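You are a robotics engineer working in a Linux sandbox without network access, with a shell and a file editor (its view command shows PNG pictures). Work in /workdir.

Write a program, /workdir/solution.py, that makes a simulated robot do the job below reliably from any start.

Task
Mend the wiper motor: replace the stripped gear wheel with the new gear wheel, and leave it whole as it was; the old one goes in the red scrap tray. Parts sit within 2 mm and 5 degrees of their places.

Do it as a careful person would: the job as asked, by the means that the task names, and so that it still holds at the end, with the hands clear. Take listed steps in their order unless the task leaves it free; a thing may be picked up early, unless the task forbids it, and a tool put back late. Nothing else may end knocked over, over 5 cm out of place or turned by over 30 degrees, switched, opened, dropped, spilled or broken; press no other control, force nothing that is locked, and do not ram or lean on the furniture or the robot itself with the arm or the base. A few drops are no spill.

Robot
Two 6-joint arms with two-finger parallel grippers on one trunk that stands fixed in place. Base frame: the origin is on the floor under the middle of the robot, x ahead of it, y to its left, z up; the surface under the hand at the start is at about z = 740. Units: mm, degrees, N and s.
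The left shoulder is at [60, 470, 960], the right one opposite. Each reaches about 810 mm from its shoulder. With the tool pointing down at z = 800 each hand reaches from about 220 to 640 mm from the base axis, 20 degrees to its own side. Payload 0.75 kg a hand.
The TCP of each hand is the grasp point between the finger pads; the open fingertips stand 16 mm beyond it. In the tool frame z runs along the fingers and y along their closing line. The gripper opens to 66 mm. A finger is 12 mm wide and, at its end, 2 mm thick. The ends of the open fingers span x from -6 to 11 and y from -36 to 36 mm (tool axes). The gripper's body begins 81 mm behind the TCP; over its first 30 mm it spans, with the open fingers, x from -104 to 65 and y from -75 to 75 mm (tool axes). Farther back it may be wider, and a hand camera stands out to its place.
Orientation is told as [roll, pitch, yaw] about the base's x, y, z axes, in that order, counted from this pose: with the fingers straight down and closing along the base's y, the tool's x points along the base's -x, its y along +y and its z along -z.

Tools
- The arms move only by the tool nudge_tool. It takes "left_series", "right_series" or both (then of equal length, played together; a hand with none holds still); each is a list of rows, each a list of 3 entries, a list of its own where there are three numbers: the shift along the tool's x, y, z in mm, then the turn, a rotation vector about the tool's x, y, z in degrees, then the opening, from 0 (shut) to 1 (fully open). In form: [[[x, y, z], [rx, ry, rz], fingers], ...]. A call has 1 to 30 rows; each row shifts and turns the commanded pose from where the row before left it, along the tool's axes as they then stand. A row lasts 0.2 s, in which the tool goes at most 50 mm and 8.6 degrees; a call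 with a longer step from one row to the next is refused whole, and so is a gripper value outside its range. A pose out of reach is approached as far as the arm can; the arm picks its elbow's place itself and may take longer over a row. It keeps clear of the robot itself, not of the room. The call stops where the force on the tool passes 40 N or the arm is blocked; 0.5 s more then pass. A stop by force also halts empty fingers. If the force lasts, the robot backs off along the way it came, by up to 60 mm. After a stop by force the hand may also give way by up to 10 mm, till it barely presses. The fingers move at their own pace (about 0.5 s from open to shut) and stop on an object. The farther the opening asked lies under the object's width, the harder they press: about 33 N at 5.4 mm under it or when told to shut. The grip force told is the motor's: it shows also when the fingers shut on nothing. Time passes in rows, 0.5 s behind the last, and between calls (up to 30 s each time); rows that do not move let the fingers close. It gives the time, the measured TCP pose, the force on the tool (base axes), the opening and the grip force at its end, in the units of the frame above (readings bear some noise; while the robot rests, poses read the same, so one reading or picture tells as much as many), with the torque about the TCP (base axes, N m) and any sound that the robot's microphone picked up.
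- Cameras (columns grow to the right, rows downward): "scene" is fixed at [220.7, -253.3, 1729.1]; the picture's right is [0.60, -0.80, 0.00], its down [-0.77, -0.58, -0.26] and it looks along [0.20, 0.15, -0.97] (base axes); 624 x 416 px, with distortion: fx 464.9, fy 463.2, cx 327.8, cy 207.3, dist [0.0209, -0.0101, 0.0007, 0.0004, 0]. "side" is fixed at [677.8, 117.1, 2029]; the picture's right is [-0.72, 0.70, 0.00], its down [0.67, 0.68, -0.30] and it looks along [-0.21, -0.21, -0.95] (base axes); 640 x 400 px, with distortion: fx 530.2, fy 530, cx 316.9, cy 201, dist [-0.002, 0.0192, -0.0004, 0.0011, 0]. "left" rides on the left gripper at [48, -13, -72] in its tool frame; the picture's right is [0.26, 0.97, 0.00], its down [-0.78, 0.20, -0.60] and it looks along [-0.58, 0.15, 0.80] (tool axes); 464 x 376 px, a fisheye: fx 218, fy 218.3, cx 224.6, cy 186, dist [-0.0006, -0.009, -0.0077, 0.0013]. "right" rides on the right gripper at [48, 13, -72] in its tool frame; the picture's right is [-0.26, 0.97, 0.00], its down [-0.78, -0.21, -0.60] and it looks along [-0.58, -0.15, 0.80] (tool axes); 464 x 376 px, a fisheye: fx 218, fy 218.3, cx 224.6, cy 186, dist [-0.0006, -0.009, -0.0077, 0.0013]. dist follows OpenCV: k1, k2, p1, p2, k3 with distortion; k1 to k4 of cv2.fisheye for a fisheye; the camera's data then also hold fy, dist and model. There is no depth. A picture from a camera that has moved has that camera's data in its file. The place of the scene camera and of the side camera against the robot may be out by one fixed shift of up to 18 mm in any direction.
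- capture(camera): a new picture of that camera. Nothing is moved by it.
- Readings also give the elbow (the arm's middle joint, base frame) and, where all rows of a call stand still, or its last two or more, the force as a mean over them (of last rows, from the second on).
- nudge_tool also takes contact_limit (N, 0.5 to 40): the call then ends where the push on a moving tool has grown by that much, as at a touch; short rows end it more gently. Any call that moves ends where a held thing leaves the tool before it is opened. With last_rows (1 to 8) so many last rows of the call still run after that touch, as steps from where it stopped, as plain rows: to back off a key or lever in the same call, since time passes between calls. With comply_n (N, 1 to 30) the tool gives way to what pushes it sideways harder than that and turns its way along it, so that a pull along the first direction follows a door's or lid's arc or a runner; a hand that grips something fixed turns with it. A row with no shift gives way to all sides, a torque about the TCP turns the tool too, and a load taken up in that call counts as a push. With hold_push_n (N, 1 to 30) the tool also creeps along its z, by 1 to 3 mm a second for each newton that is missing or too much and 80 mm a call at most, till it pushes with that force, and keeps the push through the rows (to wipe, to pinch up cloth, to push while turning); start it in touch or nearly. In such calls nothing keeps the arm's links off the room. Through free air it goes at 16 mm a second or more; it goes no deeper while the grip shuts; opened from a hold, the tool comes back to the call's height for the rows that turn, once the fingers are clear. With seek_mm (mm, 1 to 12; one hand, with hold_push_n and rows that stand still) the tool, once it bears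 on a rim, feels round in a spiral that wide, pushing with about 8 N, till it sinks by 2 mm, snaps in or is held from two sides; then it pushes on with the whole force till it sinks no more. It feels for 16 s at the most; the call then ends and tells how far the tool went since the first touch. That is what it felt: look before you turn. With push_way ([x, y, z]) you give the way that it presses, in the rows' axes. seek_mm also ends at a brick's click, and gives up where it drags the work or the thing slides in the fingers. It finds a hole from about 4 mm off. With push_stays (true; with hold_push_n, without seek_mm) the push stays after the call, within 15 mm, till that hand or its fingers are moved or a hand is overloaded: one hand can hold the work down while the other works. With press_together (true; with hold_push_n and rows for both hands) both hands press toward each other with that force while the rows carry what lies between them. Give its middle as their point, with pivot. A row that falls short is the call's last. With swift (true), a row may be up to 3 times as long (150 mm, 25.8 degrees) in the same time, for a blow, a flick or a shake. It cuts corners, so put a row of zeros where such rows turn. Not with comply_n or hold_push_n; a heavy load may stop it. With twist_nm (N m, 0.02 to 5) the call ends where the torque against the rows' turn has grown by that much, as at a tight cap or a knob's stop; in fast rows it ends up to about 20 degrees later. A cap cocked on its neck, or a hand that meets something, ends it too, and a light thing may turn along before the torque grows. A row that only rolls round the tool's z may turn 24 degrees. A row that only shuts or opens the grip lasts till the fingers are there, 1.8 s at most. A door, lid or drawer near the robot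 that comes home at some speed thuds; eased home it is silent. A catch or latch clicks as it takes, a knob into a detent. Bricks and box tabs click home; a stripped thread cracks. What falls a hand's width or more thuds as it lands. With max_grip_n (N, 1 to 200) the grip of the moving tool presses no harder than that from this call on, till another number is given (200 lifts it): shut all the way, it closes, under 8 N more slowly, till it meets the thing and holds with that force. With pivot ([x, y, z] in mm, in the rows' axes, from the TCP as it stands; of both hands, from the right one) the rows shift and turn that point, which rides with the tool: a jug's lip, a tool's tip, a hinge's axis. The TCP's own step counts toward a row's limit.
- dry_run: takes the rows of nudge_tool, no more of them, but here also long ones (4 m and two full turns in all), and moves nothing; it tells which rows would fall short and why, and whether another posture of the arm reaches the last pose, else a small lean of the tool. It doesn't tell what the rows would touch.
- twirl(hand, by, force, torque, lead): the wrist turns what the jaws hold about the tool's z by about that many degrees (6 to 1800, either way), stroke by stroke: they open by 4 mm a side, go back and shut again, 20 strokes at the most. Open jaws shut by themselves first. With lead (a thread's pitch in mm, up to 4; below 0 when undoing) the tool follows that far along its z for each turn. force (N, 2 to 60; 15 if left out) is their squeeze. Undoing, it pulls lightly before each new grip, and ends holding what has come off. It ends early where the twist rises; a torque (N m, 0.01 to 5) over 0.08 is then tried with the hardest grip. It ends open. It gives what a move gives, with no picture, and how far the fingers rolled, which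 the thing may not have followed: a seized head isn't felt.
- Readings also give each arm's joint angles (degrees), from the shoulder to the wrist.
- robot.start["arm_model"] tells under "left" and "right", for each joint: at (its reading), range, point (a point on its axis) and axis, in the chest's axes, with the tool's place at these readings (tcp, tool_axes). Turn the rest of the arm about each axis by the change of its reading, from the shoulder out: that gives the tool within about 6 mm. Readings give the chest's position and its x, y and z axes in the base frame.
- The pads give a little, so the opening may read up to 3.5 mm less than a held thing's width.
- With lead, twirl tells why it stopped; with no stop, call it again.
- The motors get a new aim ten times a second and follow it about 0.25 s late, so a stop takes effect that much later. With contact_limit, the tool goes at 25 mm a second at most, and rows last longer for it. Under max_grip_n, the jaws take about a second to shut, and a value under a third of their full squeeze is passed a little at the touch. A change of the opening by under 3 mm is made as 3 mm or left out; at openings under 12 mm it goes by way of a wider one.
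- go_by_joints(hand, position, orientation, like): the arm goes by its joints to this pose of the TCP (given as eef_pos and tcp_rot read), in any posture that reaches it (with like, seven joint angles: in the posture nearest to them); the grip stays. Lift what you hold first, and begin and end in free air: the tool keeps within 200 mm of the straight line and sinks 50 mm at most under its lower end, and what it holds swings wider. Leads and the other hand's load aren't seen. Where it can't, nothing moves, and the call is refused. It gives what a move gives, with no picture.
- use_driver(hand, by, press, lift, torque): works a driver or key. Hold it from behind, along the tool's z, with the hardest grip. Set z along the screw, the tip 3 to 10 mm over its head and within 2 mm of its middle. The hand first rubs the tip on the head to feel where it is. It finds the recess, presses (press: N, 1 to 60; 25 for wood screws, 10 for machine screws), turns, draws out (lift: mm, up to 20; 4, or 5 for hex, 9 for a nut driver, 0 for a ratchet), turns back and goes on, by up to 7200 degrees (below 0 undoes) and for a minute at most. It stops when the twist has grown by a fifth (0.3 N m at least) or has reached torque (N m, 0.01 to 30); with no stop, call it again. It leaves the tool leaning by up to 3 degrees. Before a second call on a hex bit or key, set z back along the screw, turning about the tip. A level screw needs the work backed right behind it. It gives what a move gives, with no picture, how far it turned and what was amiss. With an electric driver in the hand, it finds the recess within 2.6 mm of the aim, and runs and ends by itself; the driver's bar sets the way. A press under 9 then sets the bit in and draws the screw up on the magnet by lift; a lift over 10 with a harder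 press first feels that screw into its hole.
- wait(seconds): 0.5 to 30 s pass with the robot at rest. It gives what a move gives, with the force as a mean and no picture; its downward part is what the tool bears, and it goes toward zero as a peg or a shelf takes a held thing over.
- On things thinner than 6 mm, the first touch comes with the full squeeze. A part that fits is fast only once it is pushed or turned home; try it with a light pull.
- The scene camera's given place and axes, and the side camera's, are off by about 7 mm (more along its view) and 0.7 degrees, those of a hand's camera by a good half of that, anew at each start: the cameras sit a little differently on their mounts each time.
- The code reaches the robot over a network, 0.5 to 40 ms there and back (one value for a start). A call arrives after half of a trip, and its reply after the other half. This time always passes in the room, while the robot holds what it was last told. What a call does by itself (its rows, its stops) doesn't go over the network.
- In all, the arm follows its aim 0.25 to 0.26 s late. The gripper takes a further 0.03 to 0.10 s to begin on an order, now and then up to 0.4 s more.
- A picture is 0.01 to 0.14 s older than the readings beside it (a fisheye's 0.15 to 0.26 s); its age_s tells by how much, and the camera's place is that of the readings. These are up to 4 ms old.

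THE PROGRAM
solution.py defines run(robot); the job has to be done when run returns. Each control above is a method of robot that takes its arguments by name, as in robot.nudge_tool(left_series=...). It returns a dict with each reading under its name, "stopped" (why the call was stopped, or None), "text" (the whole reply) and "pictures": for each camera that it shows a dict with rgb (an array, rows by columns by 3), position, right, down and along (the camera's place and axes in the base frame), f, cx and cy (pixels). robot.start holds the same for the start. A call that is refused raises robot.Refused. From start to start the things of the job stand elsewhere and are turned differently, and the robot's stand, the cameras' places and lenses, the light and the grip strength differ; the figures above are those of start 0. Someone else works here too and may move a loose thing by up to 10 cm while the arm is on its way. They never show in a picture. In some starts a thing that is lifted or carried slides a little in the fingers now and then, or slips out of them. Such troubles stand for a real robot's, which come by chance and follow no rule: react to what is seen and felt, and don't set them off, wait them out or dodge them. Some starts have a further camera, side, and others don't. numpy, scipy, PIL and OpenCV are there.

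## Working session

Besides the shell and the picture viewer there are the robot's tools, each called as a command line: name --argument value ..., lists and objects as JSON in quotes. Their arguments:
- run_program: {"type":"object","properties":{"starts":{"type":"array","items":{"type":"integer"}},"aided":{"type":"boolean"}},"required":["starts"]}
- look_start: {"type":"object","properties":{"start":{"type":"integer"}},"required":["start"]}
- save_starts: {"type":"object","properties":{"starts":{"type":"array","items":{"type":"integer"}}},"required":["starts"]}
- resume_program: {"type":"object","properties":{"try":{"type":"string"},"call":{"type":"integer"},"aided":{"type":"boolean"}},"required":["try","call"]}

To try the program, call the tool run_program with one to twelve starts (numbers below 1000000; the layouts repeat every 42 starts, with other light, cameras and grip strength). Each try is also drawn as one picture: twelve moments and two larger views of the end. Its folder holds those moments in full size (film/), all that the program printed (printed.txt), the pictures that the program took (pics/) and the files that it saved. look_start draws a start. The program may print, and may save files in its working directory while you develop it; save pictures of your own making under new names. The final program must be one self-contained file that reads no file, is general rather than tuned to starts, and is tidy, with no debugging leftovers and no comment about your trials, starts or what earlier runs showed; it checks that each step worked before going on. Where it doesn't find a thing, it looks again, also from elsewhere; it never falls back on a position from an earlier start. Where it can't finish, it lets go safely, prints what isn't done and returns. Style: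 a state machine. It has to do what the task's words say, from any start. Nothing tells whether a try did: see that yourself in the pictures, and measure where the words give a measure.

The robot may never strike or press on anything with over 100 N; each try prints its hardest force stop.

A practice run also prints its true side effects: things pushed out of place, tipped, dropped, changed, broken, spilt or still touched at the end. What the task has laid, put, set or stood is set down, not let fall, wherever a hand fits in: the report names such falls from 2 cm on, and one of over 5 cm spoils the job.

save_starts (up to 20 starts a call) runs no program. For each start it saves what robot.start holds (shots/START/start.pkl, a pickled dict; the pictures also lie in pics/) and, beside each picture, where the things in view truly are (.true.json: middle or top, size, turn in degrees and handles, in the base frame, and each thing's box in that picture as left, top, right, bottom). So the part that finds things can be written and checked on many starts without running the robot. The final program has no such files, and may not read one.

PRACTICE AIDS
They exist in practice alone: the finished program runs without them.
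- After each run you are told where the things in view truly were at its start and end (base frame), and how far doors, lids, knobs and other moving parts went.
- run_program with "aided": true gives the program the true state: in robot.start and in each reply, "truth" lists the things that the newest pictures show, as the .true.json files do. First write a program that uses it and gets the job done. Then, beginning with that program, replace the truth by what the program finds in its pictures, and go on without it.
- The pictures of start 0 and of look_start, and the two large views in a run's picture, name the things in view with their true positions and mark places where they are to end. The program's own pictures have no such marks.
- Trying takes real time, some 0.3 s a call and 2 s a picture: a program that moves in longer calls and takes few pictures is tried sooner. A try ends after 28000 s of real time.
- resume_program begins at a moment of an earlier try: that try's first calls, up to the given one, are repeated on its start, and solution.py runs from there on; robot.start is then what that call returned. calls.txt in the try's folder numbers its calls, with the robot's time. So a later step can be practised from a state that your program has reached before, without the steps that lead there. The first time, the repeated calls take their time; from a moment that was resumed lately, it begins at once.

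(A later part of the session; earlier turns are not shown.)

```bash
cd /workdir && ls && cat src/10_geometry.py src/20_arm.py
```

```text
dev
pics
runs
shots
solution.py
src
start0
"""Mend the wiper motor: swap the stripped gear wheel for the new one and close the case again.

All places are told in the board's frame: its origin lies under the gear case, x runs across the board away
from the robot, y along it, and z is the height over the floor.  Each picture of the right hand's camera is
fitted to the board and the motor, which tells where the fingertips truly are.  Units: mm, degrees, N.
"""
from collections import namedtuple

import cv2
import numpy as np
from scipy.spatial.transform import Rotation

UP = np.array([0.0, 0.0, 1.0])


# ---------------------------------------------------------------------------------------------- geometry

def turn(rotvec):
    return Rotation.from_rotvec(rotvec, degrees=True).as_matrix()


def rotvec(matrix):
    return Rotation.from_matrix(matrix).as_rotvec(degrees=True)


def frame(axes=np.eye(3), origin=(0, 0, 0)):
    pose = np.eye(4)
    pose[:3, :3], pose[:3, 3] = axes, origin
    return pose


def inverse(pose):
    return frame(pose[:3, :3].T, -pose[:3, :3].T @ pose[:3, 3])


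def carry(pose, points):
    return np.asarray(points, float) @ pose[:3, :3].T + pose[:3, 3]


def offset(pose, step):
    """The pose shifted by step[:3] and turned about its own origin by step[3:], both in the parent's axes."""
    step = np.asarray(step, float)
    axes = turn(step[3:]) @ pose[:3, :3] if len(step) > 3 else pose[:3, :3]
    return frame(axes, pose[:3, 3] + step[:3])


def difference(start, end):
    """The step with which offset() leads from start to end."""
    return np.r_[end[:3, 3] - start[:3, 3], rotvec(end[:3, :3] @ start[:3, :3].T)]


def length(vector):
    return float(np.linalg.norm(vector))


def unit(vectors):
    return vectors / (np.linalg.norm(vectors, axis=-1, keepdims=True) + 1e-12)


def angle(a, b):
    return float(np.degrees(np.arccos(np.clip(unit(a) @ unit(b), -1, 1))))


def swing(a, b):
    """The shortest turn that takes direction a to direction b."""
    axis = np.cross(a, b)
    return turn(unit(axis if length(axis) > 1e-9 else np.cross(a, [0.6, 0.8, 0.0])) * angle(a, b))


def square(axes):
    u, _, vt = np.linalg.svd(np.asarray(axes, float))
    return u @ vt


# --------------------------------------------------------------------------------------------------- arm

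TOOL_DOWN = np.diag([-1.0, 1.0, -1.0])
TIP = frame(origin=(3.8, 0.0, 16.5))          # the middle between the fingertips, in the tool's frame
FULL_GAP = 66.0


class Arm:
    """Moves the fingertips of one arm, in the frame of its own readings.

    Friction holds each joint until its command leads it by some angle, which differs with the direction.
    These leads are learnt from the readings and added to the commands, so that the tips keep to their line.
    """

    JOINTS = [0, 1, 3, 4, 5, 6]
    FINE = np.array([0.025, 0.03, 0.06, 0.12, 0.08, 0.2])

    def __init__(self, robot, side):
        self.robot, self.side = robot, side
        model = robot.start["arm_model"][side]
        chest = frame(square(np.transpose(robot.start["chest axes"])), robot.start["chest position"])
        self.zero = np.array(model["at"])[self.JOINTS]
        self.limits = np.array(model["range"])[self.JOINTS]
        self.pivots = carry(chest, np.array(model["point"])[self.JOINTS])
        self.axes = unit(np.array(model["axis"])[self.JOINTS]) @ chest[:3, :3].T
        self.home = chest @ frame(square(np.transpose(model["tool_axes"])), model["tcp"]) @ TIP
        self.shoulder = self.pivots[1]
        self.lead_up = np.array([0.12, 0.3, 0.5, 0.5, 0.1, 0.15])
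        self.lead_down = np.array([-0.18, -2.0, -0.35, 0.0, -0.35, -0.15])
        self.read(robot.start)
        self.command = self.pose
        self.opening = self.gap / FULL_GAP

    def read(self, reply):
        self.reply = reply
        axes = Rotation.from_euler("xyz", reply[self.side + "_tcp_rot"], degrees=True).as_matrix() @ TOOL_DOWN
        self.pose = frame(axes, reply[self.side + "_eef_pos"]) @ TIP
        self.joints = self.solve(self.pose, np.array(reply[self.side + "_joint angles"])[self.JOINTS])[0]
        self.gap = reply[self.side + "_finger_gap"]
        self.force = np.array(reply[self.side + "_contact_force"])

    def forward(self, joints):
        """The pose of the tips at these joint angles, and its change per degree of each joint."""
        chain, axes, pivots = np.eye(4), [], []
        for axis, pivot, change in zip(self.axes, self.pivots, joints - self.zero):
            axes.append(chain[:3, :3] @ axis)
            pivots.append(carry(chain, pivot))
            spin = turn(axis * change)
            chain = chain @ frame(spin, pivot - spin @ pivot)
        pose = chain @ self.home
        return pose, np.vstack([np.radians(np.cross(axes, pose[:3, 3] - pivots)).T, np.transpose(axes)])

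    def solve(self, pose, joints):
        """Joint angles for a pose, near the given ones, and whether they reach it with room to spare."""
        joints = np.array(joints, float)
        for _ in range(40):
            now, slope = self.forward(joints)
            change = np.linalg.solve(slope.T @ slope + 1e-4 * np.eye(6), slope.T @ difference(now, pose))
            joints += change / max(1.0, np.abs(change).max() / 12)
            if np.abs(change).max() < 2e-3:
                inside = np.all((joints > self.limits[:, 0] + 4) & (joints < self.limits[:, 1] - 4))
                return joints, bool(inside and joints[2] > 22)
        return joints, False

    def lead(self, travel):
        """The lead for each joint that is to travel so far; one that is to stay is left slack."""
        slack = (self.lead_up + self.lead_down) / 2
        slack[1] = self.lead_up[1] - 0.5
        return np.where(travel > self.FINE, self.lead_up, np.where(travel < -self.FINE, self.lead_down, slack))

    def send(self, poses, **options):
        """Commands one row for each pose."""
        rows = []
        for pose in poses:
            step = TIP @ inverse(self.command) @ pose @ inverse(TIP)
            parts = int(max(length(step[:3, 3]) / 45, length(rotvec(step[:3, :3])) / 8)) + 1
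            whole, start = difference(self.command, pose), self.command
            for part in range(1, parts + 1):
                target = offset(start, whole * part / parts)
                step = TIP @ inverse(self.command) @ target @ inverse(TIP)
                rows.append([step[:3, 3].tolist(), rotvec(step[:3, :3]).tolist(), float(self.opening)])
                self.command = target
        for first in range(0, len(rows), 30):
            self.read(self.robot.nudge_tool(**{self.side + "_series": rows[first:first + 30]}, **options))
            if self.reply["stopped"]:
                raise Stopped(self.reply["stopped"])

    def move(self, goal, pace=25.0, learn=True, slack=True, start=None):
        """Goes straight to the goal, at most pace mm a row."""
        start = self.pose if start is None else start
        before = self.joints
        way = difference(start, goal)
        count = int(max(length(way[:3]) / pace, length(way[3:]) / min(6.0, pace))) + 1
        path = [self.solve(start, before)[0]]
        for row in range(1, count + 1):
            joints, reached = self.solve(offset(start, way * row / count), path[-1])
            if not reached and row == count:
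                raise OutOfReach(goal[:3, 3].round())
            path.append(joints)
        span = max(1, int(np.ceil(count / max(1.0, length(way[:3]) / 12))))
        travels = [path[min(count, max(row, span))] - path[max(0, row - span)] for row in range(1, count + 1)]
        commands = [joints + self.lead(travel) for joints, travel in zip(path[1:], travels)]
        commands = [path[0] + self.lead(travels[0])] * (count > 1) + commands + commands[-1:] * 2
        rest = [path[-1] + self.lead(np.zeros(6))] * slack
        self.send([self.forward(joints)[0] for joints in commands + rest])
        if learn:
            change = np.clip(0.6 * (path[-1] - self.joints), -0.4, 0.4)
            self.lead_up += change * (travels[-1] > self.FINE)
            self.lead_down += change * (travels[-1] < -self.FINE)

    def settle(self, goal, within=0.5, tries=4):
        """Corrects until the readings are at the goal."""
        for _ in range(tries):
            miss = difference(self.pose, goal)
            if length(miss[:2]) < within and abs(miss[2]) < 2 * within and length(miss[3:]) < 0.4 + within / 2:
                break
            self.move(goal)

    def fingers(self, gap):
        self.opening = min(1.0, gap / FULL_GAP)
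        self.send([self.command] * 3)


class Stopped(Exception):
    """The robot ended a move by itself."""


class OutOfReach(Exception):
    """The arm cannot take a pose."""
```

```bash
cd /workdir && cat src/30_picture.py dev/model0.py dev/exp1.py
```

```text
# ---------------------------------------------------------------------------------------------- pictures

def brightness(rgb):
    return rgb.mean(-1)


def yellowness(rgb):
    return (2 * rgb[..., 1] - rgb[..., 0] - rgb[..., 2]) / (rgb.sum(-1) + 10)


def warmth(rgb):
    return (rgb[..., 1] - rgb[..., 2]) / (rgb[..., 1] + rgb[..., 2] + 10)


def blueness(rgb):
    return (rgb[..., 2] - rgb[..., 0]) / (rgb[..., 2] + rgb[..., 0] + 20)


def redness(rgb):
    return (rgb[..., 0] - rgb[..., 1]) / (rgb[..., 0] + rgb[..., 1] + 20)


class Picture:
    """One picture of a hand camera, with its fisheye lens."""

    VIEW_RADIUS = 226

    def __init__(self, data):
        self.rgb = cv2.GaussianBlur(np.asarray(data["rgb"], np.float32), (0, 0), 0.6)
        self.pose = frame(square(np.transpose([data["right"], data["down"], data["along"]])), data["position"])
        self.focal = np.array([data["f"], data["fy"]])
        self.centre = np.array([data["cx"], data["cy"]])
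        self.bend = np.r_[data["dist"][3::-1], 1.0]
        self.hidden = np.ones(self.rgb.shape[:2], np.uint8)
        cv2.circle(self.hidden, tuple(self.centre.astype(int).tolist()), self.VIEW_RADIUS, 0, -1)

    def pixels(self, points):
        """Where points of the camera's frame show."""
        radius = np.hypot(points[..., 0], points[..., 1]) + 1e-9
        theta = np.minimum(np.arctan2(radius, points[..., 2]), 1.6)
        scale = theta * np.polyval(self.bend, theta ** 2) / radius
        return points[..., :2] * scale[..., None] * self.focal + self.centre

    def rays(self, pixels):
        flat = (np.asarray(pixels, float) - self.centre) / self.focal
        radius = np.linalg.norm(flat, axis=-1, keepdims=True) + 1e-9
        theta = radius
        for _ in range(5):
            theta = radius / np.polyval(self.bend, theta ** 2)
        return np.concatenate([flat * np.sin(theta) / radius, np.cos(theta)], -1)

    def shape(self, points, margin=0):
        """The mask of the convex hull of points of the camera's frame."""
        mask = np.zeros(self.hidden.shape, np.uint8)
        hull = cv2.convexHull(self.pixels(points).round().astype(np.int32))
        cv2.fillConvexPoly(mask, hull, 1)
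        if margin:
            cv2.polylines(mask, [hull], True, 1, 2 * margin)
        return mask

    def colours(self, pixels):
        pixels = np.atleast_2d(pixels).astype(np.float32)
        maps = pixels.reshape(-1, pixels.shape[-2], 2)
        return cv2.remap(self.rgb, maps, None, cv2.INTER_LINEAR).reshape(pixels.shape[:-1] + (3,))

    def shows(self, pixels, hidden=None):
        hidden = self.hidden if hidden is None else hidden
        column, row = np.moveaxis(np.round(pixels).astype(int), -1, 0)
        rows, columns = hidden.shape
        inside = (column > 2) & (column < columns - 3) & (row > 2) & (row < rows - 3)
        return inside & (hidden[row.clip(0, rows - 1), column.clip(0, columns - 1)] == 0)

    def edges(self, pixels, normals, reach, test):
        """Looks along each normal for the best edge that passes test(inner colour, outer colour)."""
        steps = np.arange(-reach - 3, reach + 3.01, 0.5)
        line = pixels[:, None] + normals[:, None] * steps[:, None]
        across = (normals[:, ::-1] * [-1, 1])[:, None]
        profile = (self.colours(line - across) + self.colours(line) + self.colours(line + across)) / 3
        jump = np.linalg.norm(profile[:, 4:-8] - profile[:, 8:-4], axis=2)
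        steps = steps[6:-6]
        good = test(profile[:, 1:-11], profile[:, 11:-1]) & (jump > 8)
        good[:, 1:-1] &= (jump[:, 1:-1] >= jump[:, :-2]) & (jump[:, 1:-1] > jump[:, 2:])
        good[:, [0, -1]] = False
        score = good * np.sqrt(jump) * np.exp(-0.5 * (steps / reach) ** 2)
        rows, best = np.arange(len(pixels)), score.argmax(1).clip(1, len(steps) - 2)
        low, top, high = (jump[rows, best + k] for k in (-1, 0, 1))
        distance = steps[best] + 0.25 * (low - high) / np.minimum(low - 2 * top + high, -1e-6)
        return pixels + normals * distance[:, None], score[rows, best] > 0


# A piece of outline: points, their tangents (anticlockwise round the inside, as the camera sees it), a test.
Edge = namedtuple("Edge", "points tangents test")
# A rigid thing: place(parameters) is its pose in the camera's frame, outline(eye) its edges as seen from eye.
Body = namedtuple("Body", "place outline hidden")
Fit = namedtuple("Fit", "values spread found sought")


def stroke(start, end, count, test, margin=0.0):
    start, end = np.array(start, float), np.array(end, float)
    shares = margin + (1 - 2 * margin) * (np.arange(count) + 0.5) / count
    return Edge(start + (end - start) * shares[:, None], np.tile(unit(end - start), (count, 1)), test)


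def rectangle(x0, x1, y0, y1, z, spacing, test, margin=0.0):
    corners = np.array([(x0, y0, z), (x1, y0, z), (x1, y1, z), (x0, y1, z)], float)
    return [stroke(a, b, max(1, int(length(b - a) / spacing)), test, margin / length(b - a))
            for a, b in zip(corners, np.roll(corners, -1, 0))]


def ring(centre, radius, count, test=None):
    turns = np.arange(count) * 2 * np.pi / count
    outward = np.stack([np.cos(turns), np.sin(turns), 0 * turns], 1)
    return Edge(np.array(centre, float) + radius * outward, np.cross(UP, outward), test)


def only(edge, keep):
    return Edge(edge.points[keep], edge.tangents[keep], edge.test)


def facing(edge, eye):
    """How squarely the wall under each point of a ring faces the eye, from -1 to 1."""
    return (np.cross(edge.tangents, UP) * unit(eye - edge.points)).sum(1)


def drum(radius, bottom, top, count, test, eye):
    """The round parts of an upright cylinder's silhouette."""
    upper, lower = ring((0, 0, top), radius, count, test), ring((0, 0, bottom), radius, count, test)
    return [only(upper, facing(upper, eye) <= 0), only(lower, facing(upper, eye) > 0)]


def fit(picture, bodies, prior, reaches, values=None):
    """Finds the parameters at which the bodies' outlines lie on the picture's edges.

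    prior holds how far each parameter may be from zero; the edges are sought anew within each of the reaches.
    """
    prior = np.asarray(prior, float)
    values = np.zeros(len(prior)) if values is None else np.array(values, float)
    for reach in reaches:
        matches, sought = [], []
        for body in bodies:
            pose = body.place(values)
            parts = [(np.zeros((0, 3)), np.zeros((0, 2)), np.zeros((0, 2)))]
            sought.append(0)
            for edge in body.outline(inverse(pose)[:3, 3]):
                pixels = picture.pixels(carry(pose, edge.points))
                keep = picture.shows(pixels, body.hidden)
                if not keep.any():
                    continue
                edge, pixels = only(edge, keep), pixels[keep]
                along = unit(picture.pixels(carry(pose, edge.points + 0.1 * edge.tangents)) - pixels)
                normals = along[:, ::-1] * [-1, 1]
                found, good = picture.edges(pixels, normals, reach, edge.test)
                good &= picture.shows(found, body.hidden)
                parts.append((edge.points[good], found[good], normals[good]))
                sought[-1] += len(pixels)
            matches.append([np.concatenate(column) for column in zip(*parts)])

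        def misses(trial):
            return [((picture.pixels(carry(body.place(trial), points)) - found) * normals).sum(1)
                    for body, (points, found, normals) in zip(bodies, matches)]

        scale = max(0.4, reach / 5)
        for _ in range(4):
            miss = np.concatenate(misses(values))
            slope = np.stack([np.concatenate(misses(values + step)) - miss
                              for step in 0.01 * np.eye(len(values))], 1) / 0.01
            weight = 1 / (1 + (miss / scale) ** 2) / (2 * scale) ** 2
            normal = slope.T @ (slope * weight[:, None]) + np.diag(prior ** -2)
            values = values - np.linalg.solve(normal, slope.T @ (weight * miss) + values / prior ** 2)
    found = [int((np.abs(miss) < 1.0).sum()) for miss in misses(values)]
    return Fit(values, np.sqrt(np.diag(np.linalg.inv(normal))), found, sought)


def board_edge(i,o): return (warmth(i)-warmth(o)>0.05)&(brightness(i)>70)&(brightness(o)>50)&(yellowness(i)>0.075)&(redness(o)<0.2)
def dark_edge(i,o): return (brightness(i)<0.65*brightness(o))&(brightness(i)<100)
def pale_edge(i,o): return (i[...,2]>1.15*o[...,2])&(warmth(i)<0.15)&(brightness(i)>70)
def finger_outline(gap):
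    out=[]
    for s in (-1,1):
        P=lambda x,w,z: np.array([x,s*(gap/2+w),z])
        for a,b,n,m in ((P(4.85,0.1,0),P(-4.85,0.1,0),5,.15),(P(-4.85,0.1,0),P(-27.6,6.5,-61.5),14,.03),(P(11.9,13,-31.5),P(4.85,2.1,0),12,.05)):
            out.append(stroke(*((a,b) if s>0 else (b,a)),n,dark_edge,m))
    return out
def static(eye):
    E=rectangle(-125,175,-294,256,752,8,board_edge)
    for c in ((-50.4,-202,782),(121.5,108,782)):
        r=ring(c,13,20,pale_edge); E.append(only(r,facing(r,eye)<0.1))
    E+=rectangle(7.3,15.7,-108,-72,782,4,pale_edge,1)[:3]
    return E
def motor(eye):
    E=rectangle(35.2,48.2,-109.5,-63.3,804,3,pale_edge,1)
    for c in ((-32,26.5,782),(-32,-27.5,782)): E.append(ring(c,6.8,16,pale_edge))
    return E
class Hand:
    def __init__(s,robot,origin):
        s.robot=robot; s.arm=Arm(robot,'right'); s.base=frame(origin=-np.array(origin,float)); s.err=np.zeros(6); s.cam=None; s.log=[]
    def tip(s): return offset(s.base@s.arm.pose,s.err)
    def reading(s,pose): return inverse(s.base)@frame(turn(-s.err[3:])@pose[:3,:3],pose[:3,3]-s.err[:3])
    def look(s,tag='',wide=False,cover=False):
        r=s.robot.capture(camera='right'); pic=Picture(r['pictures']['right'])
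        if s.cam is None:
            cam=inverse(s.arm.pose)@pic.pose
            f=fit(pic,[Body(lambda x:inverse(offset(cam,x)),lambda e:finger_outline(s.arm.gap),None)],[3,3,3,.2,.2,.2],(20,14,8,4,2,2)); s.cam=offset(cam,f.values); print('cam',f)
        tip=s.tip(); place=lambda x:inverse(offset(tip,x)@s.cam)
        B=[Body(place,static,None),Body(place,motor,None)]
        if cover: B.append(Body(place,lambda e:drum(35,800,803,60,dark_edge,e),None))
        if wide:
            f=fit(pic,B[:1]+B[2:],[8,8,8,4,4,4],(25,16,10,6,3)); f=fit(pic,B,[8,8,8,4,4,4],(6,3,2),f.values)
        else: f=fit(pic,B,[3,3,3,1.5,1.5,1.5],(10,6,3,2))
        s.err=difference(s.base@s.arm.pose,offset(tip,f.values))
        T={t['name']:(t['centre'],t['tilt']) for t in r.get('truth',[]) if 'gear' in t['name'] or 'disc' in t['name'] or t['name']=='wiper motor'}
        print(len(s.log),tag,'tip',s.tip()[:3,3].round(1),'err',s.err.round(2),'sp',f.spread.round(2),f.found,'F',s.arm.force,'gap',s.arm.gap,{k[:4]:v for k,v in T.items()})
        s.log.append(dict(tag=tag,pic=r['pictures']['right'],tip=s.tip(),cam=s.cam,read=s.arm.pose,q=s.arm.joints,gap=s.arm.gap,truth=r.get('truth'),err=s.err))
    def at(s,p,tilt=15,spin=0):
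        d=np.array(p)-carry(s.base,s.arm.shoulder); yaw=np.degrees(np.arctan2(d[1],d[0]))+spin
        return frame(turn([0,0,yaw])@turn([0,-tilt,0])@TOOL_DOWN,p)
    def go(s,pose,pace=25,fine=0):
        g=s.reading(pose); s.arm.move(g,pace); m=difference(s.arm.pose,g)
        if fine: s.arm.settle(g,fine)
        print('   go miss',m.round(2),difference(s.arm.pose,g).round(2) if fine else '','up',s.arm.lead_up.round(2),'dn',s.arm.lead_down.round(2))
import pickle
np.set_printoptions(suppress=True,linewidth=250)
def run(robot):
    H=None
    try:
        L=Arm(robot,'left'); L.move(frame(L.pose[:3,:3],[250,330,1030]))
        H=Hand(robot,[427,-41,0]); A=H.arm
        H.go(H.at([-30,-50,920],10)); H.look('first',True,True)
        for p,t,sp in [([-100,-140,900],0,0),([-100,-140,850],15,0),([0,-220,850],15,0),([-60,60,850],20,0),([0,0,870],15,45),([0,0,870],5,-45),([0,0,850],30,0),([0,0,840],15,0)]:
            H.go(H.at(p,t,sp),fine=0.5); H.look('survey',True,True)
        def pick(z,gap,name):
            A.fingers(gap)
            H.go(H.at([0,0,z+20]),fine=0.4); H.look(name+' above')
            H.go(H.at([0,0,z]),5,fine=0.4); H.look(name+' down')
            H.go(H.at([0,0,z]),5,fine=0.4)
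            A.fingers(0); H.look(name+' shut')
            for dz in (4,8,14,24,40):
                H.go(H.at([0,0,z+dz]),2); H.look(name+' lift')
        def put(p,z,name):
            H.go(H.at([p[0],p[1],835],20)); H.look(name+' carried',True)
            H.go(H.at([p[0],p[1],z+6],20),10); H.look(name+' low')
        pick(806,56,'cover')
        H.go(H.at([-70,40,840])); H.look('cover carried',True)
        H.go(H.at([-70,40,772]),10); H.look('cover low')
        for z in (768,764,761,758):
            A.move(H.reading(H.at([-70,40,z])),2,learn=False,slack=False); H.look('cover down')
        A.fingers(56); H.go(H.at([-70,40,790]),5); H.look('cover left')
        H.go(H.at([-70,40,840])); H.look('cover left')
        H.go(H.at([0,0,850])); H.look('open',True)
        pick(799,42,'disc')
        H.go(H.at([-80,-50,840])); H.look('disc carried',True)
        H.go(H.at([-80,-50,765]),10); H.look('disc low')
        for z in (761,757,754,751):
            A.move(H.reading(H.at([-80,-50,z])),2,learn=False,slack=False); H.look('disc down')
        A.fingers(42); H.go(H.at([-80,-50,785]),5); H.look('disc left')
        H.go(H.at([-80,-50,840])); H.go(H.at([0,0,850])); H.look('open',True)
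        pick(798,34,'gear')
        H.go(H.at([0,0,865])); H.go(H.at([80,-224,865])); H.look('gear carried',True)
        H.go(H.at([80,-224,803]),10); H.look('gear low')
        A.move(H.reading(H.at([80,-224,795])),2,learn=False,slack=False); H.look('gear down')
        A.fingers(40); H.go(H.at([80,-224,850]),10); H.look('gear left')
        for p,t,sp in [([0,0,860],15,0),([0,0,825],15,0),([20,20,825],10,0),([0,0,830],30,0),([0,0,830],15,50)]:
            H.go(H.at(p,t,sp)); H.look('empty',True)
    finally:
        pickle.dump(H.log,open('log.pkl','wb'))
```

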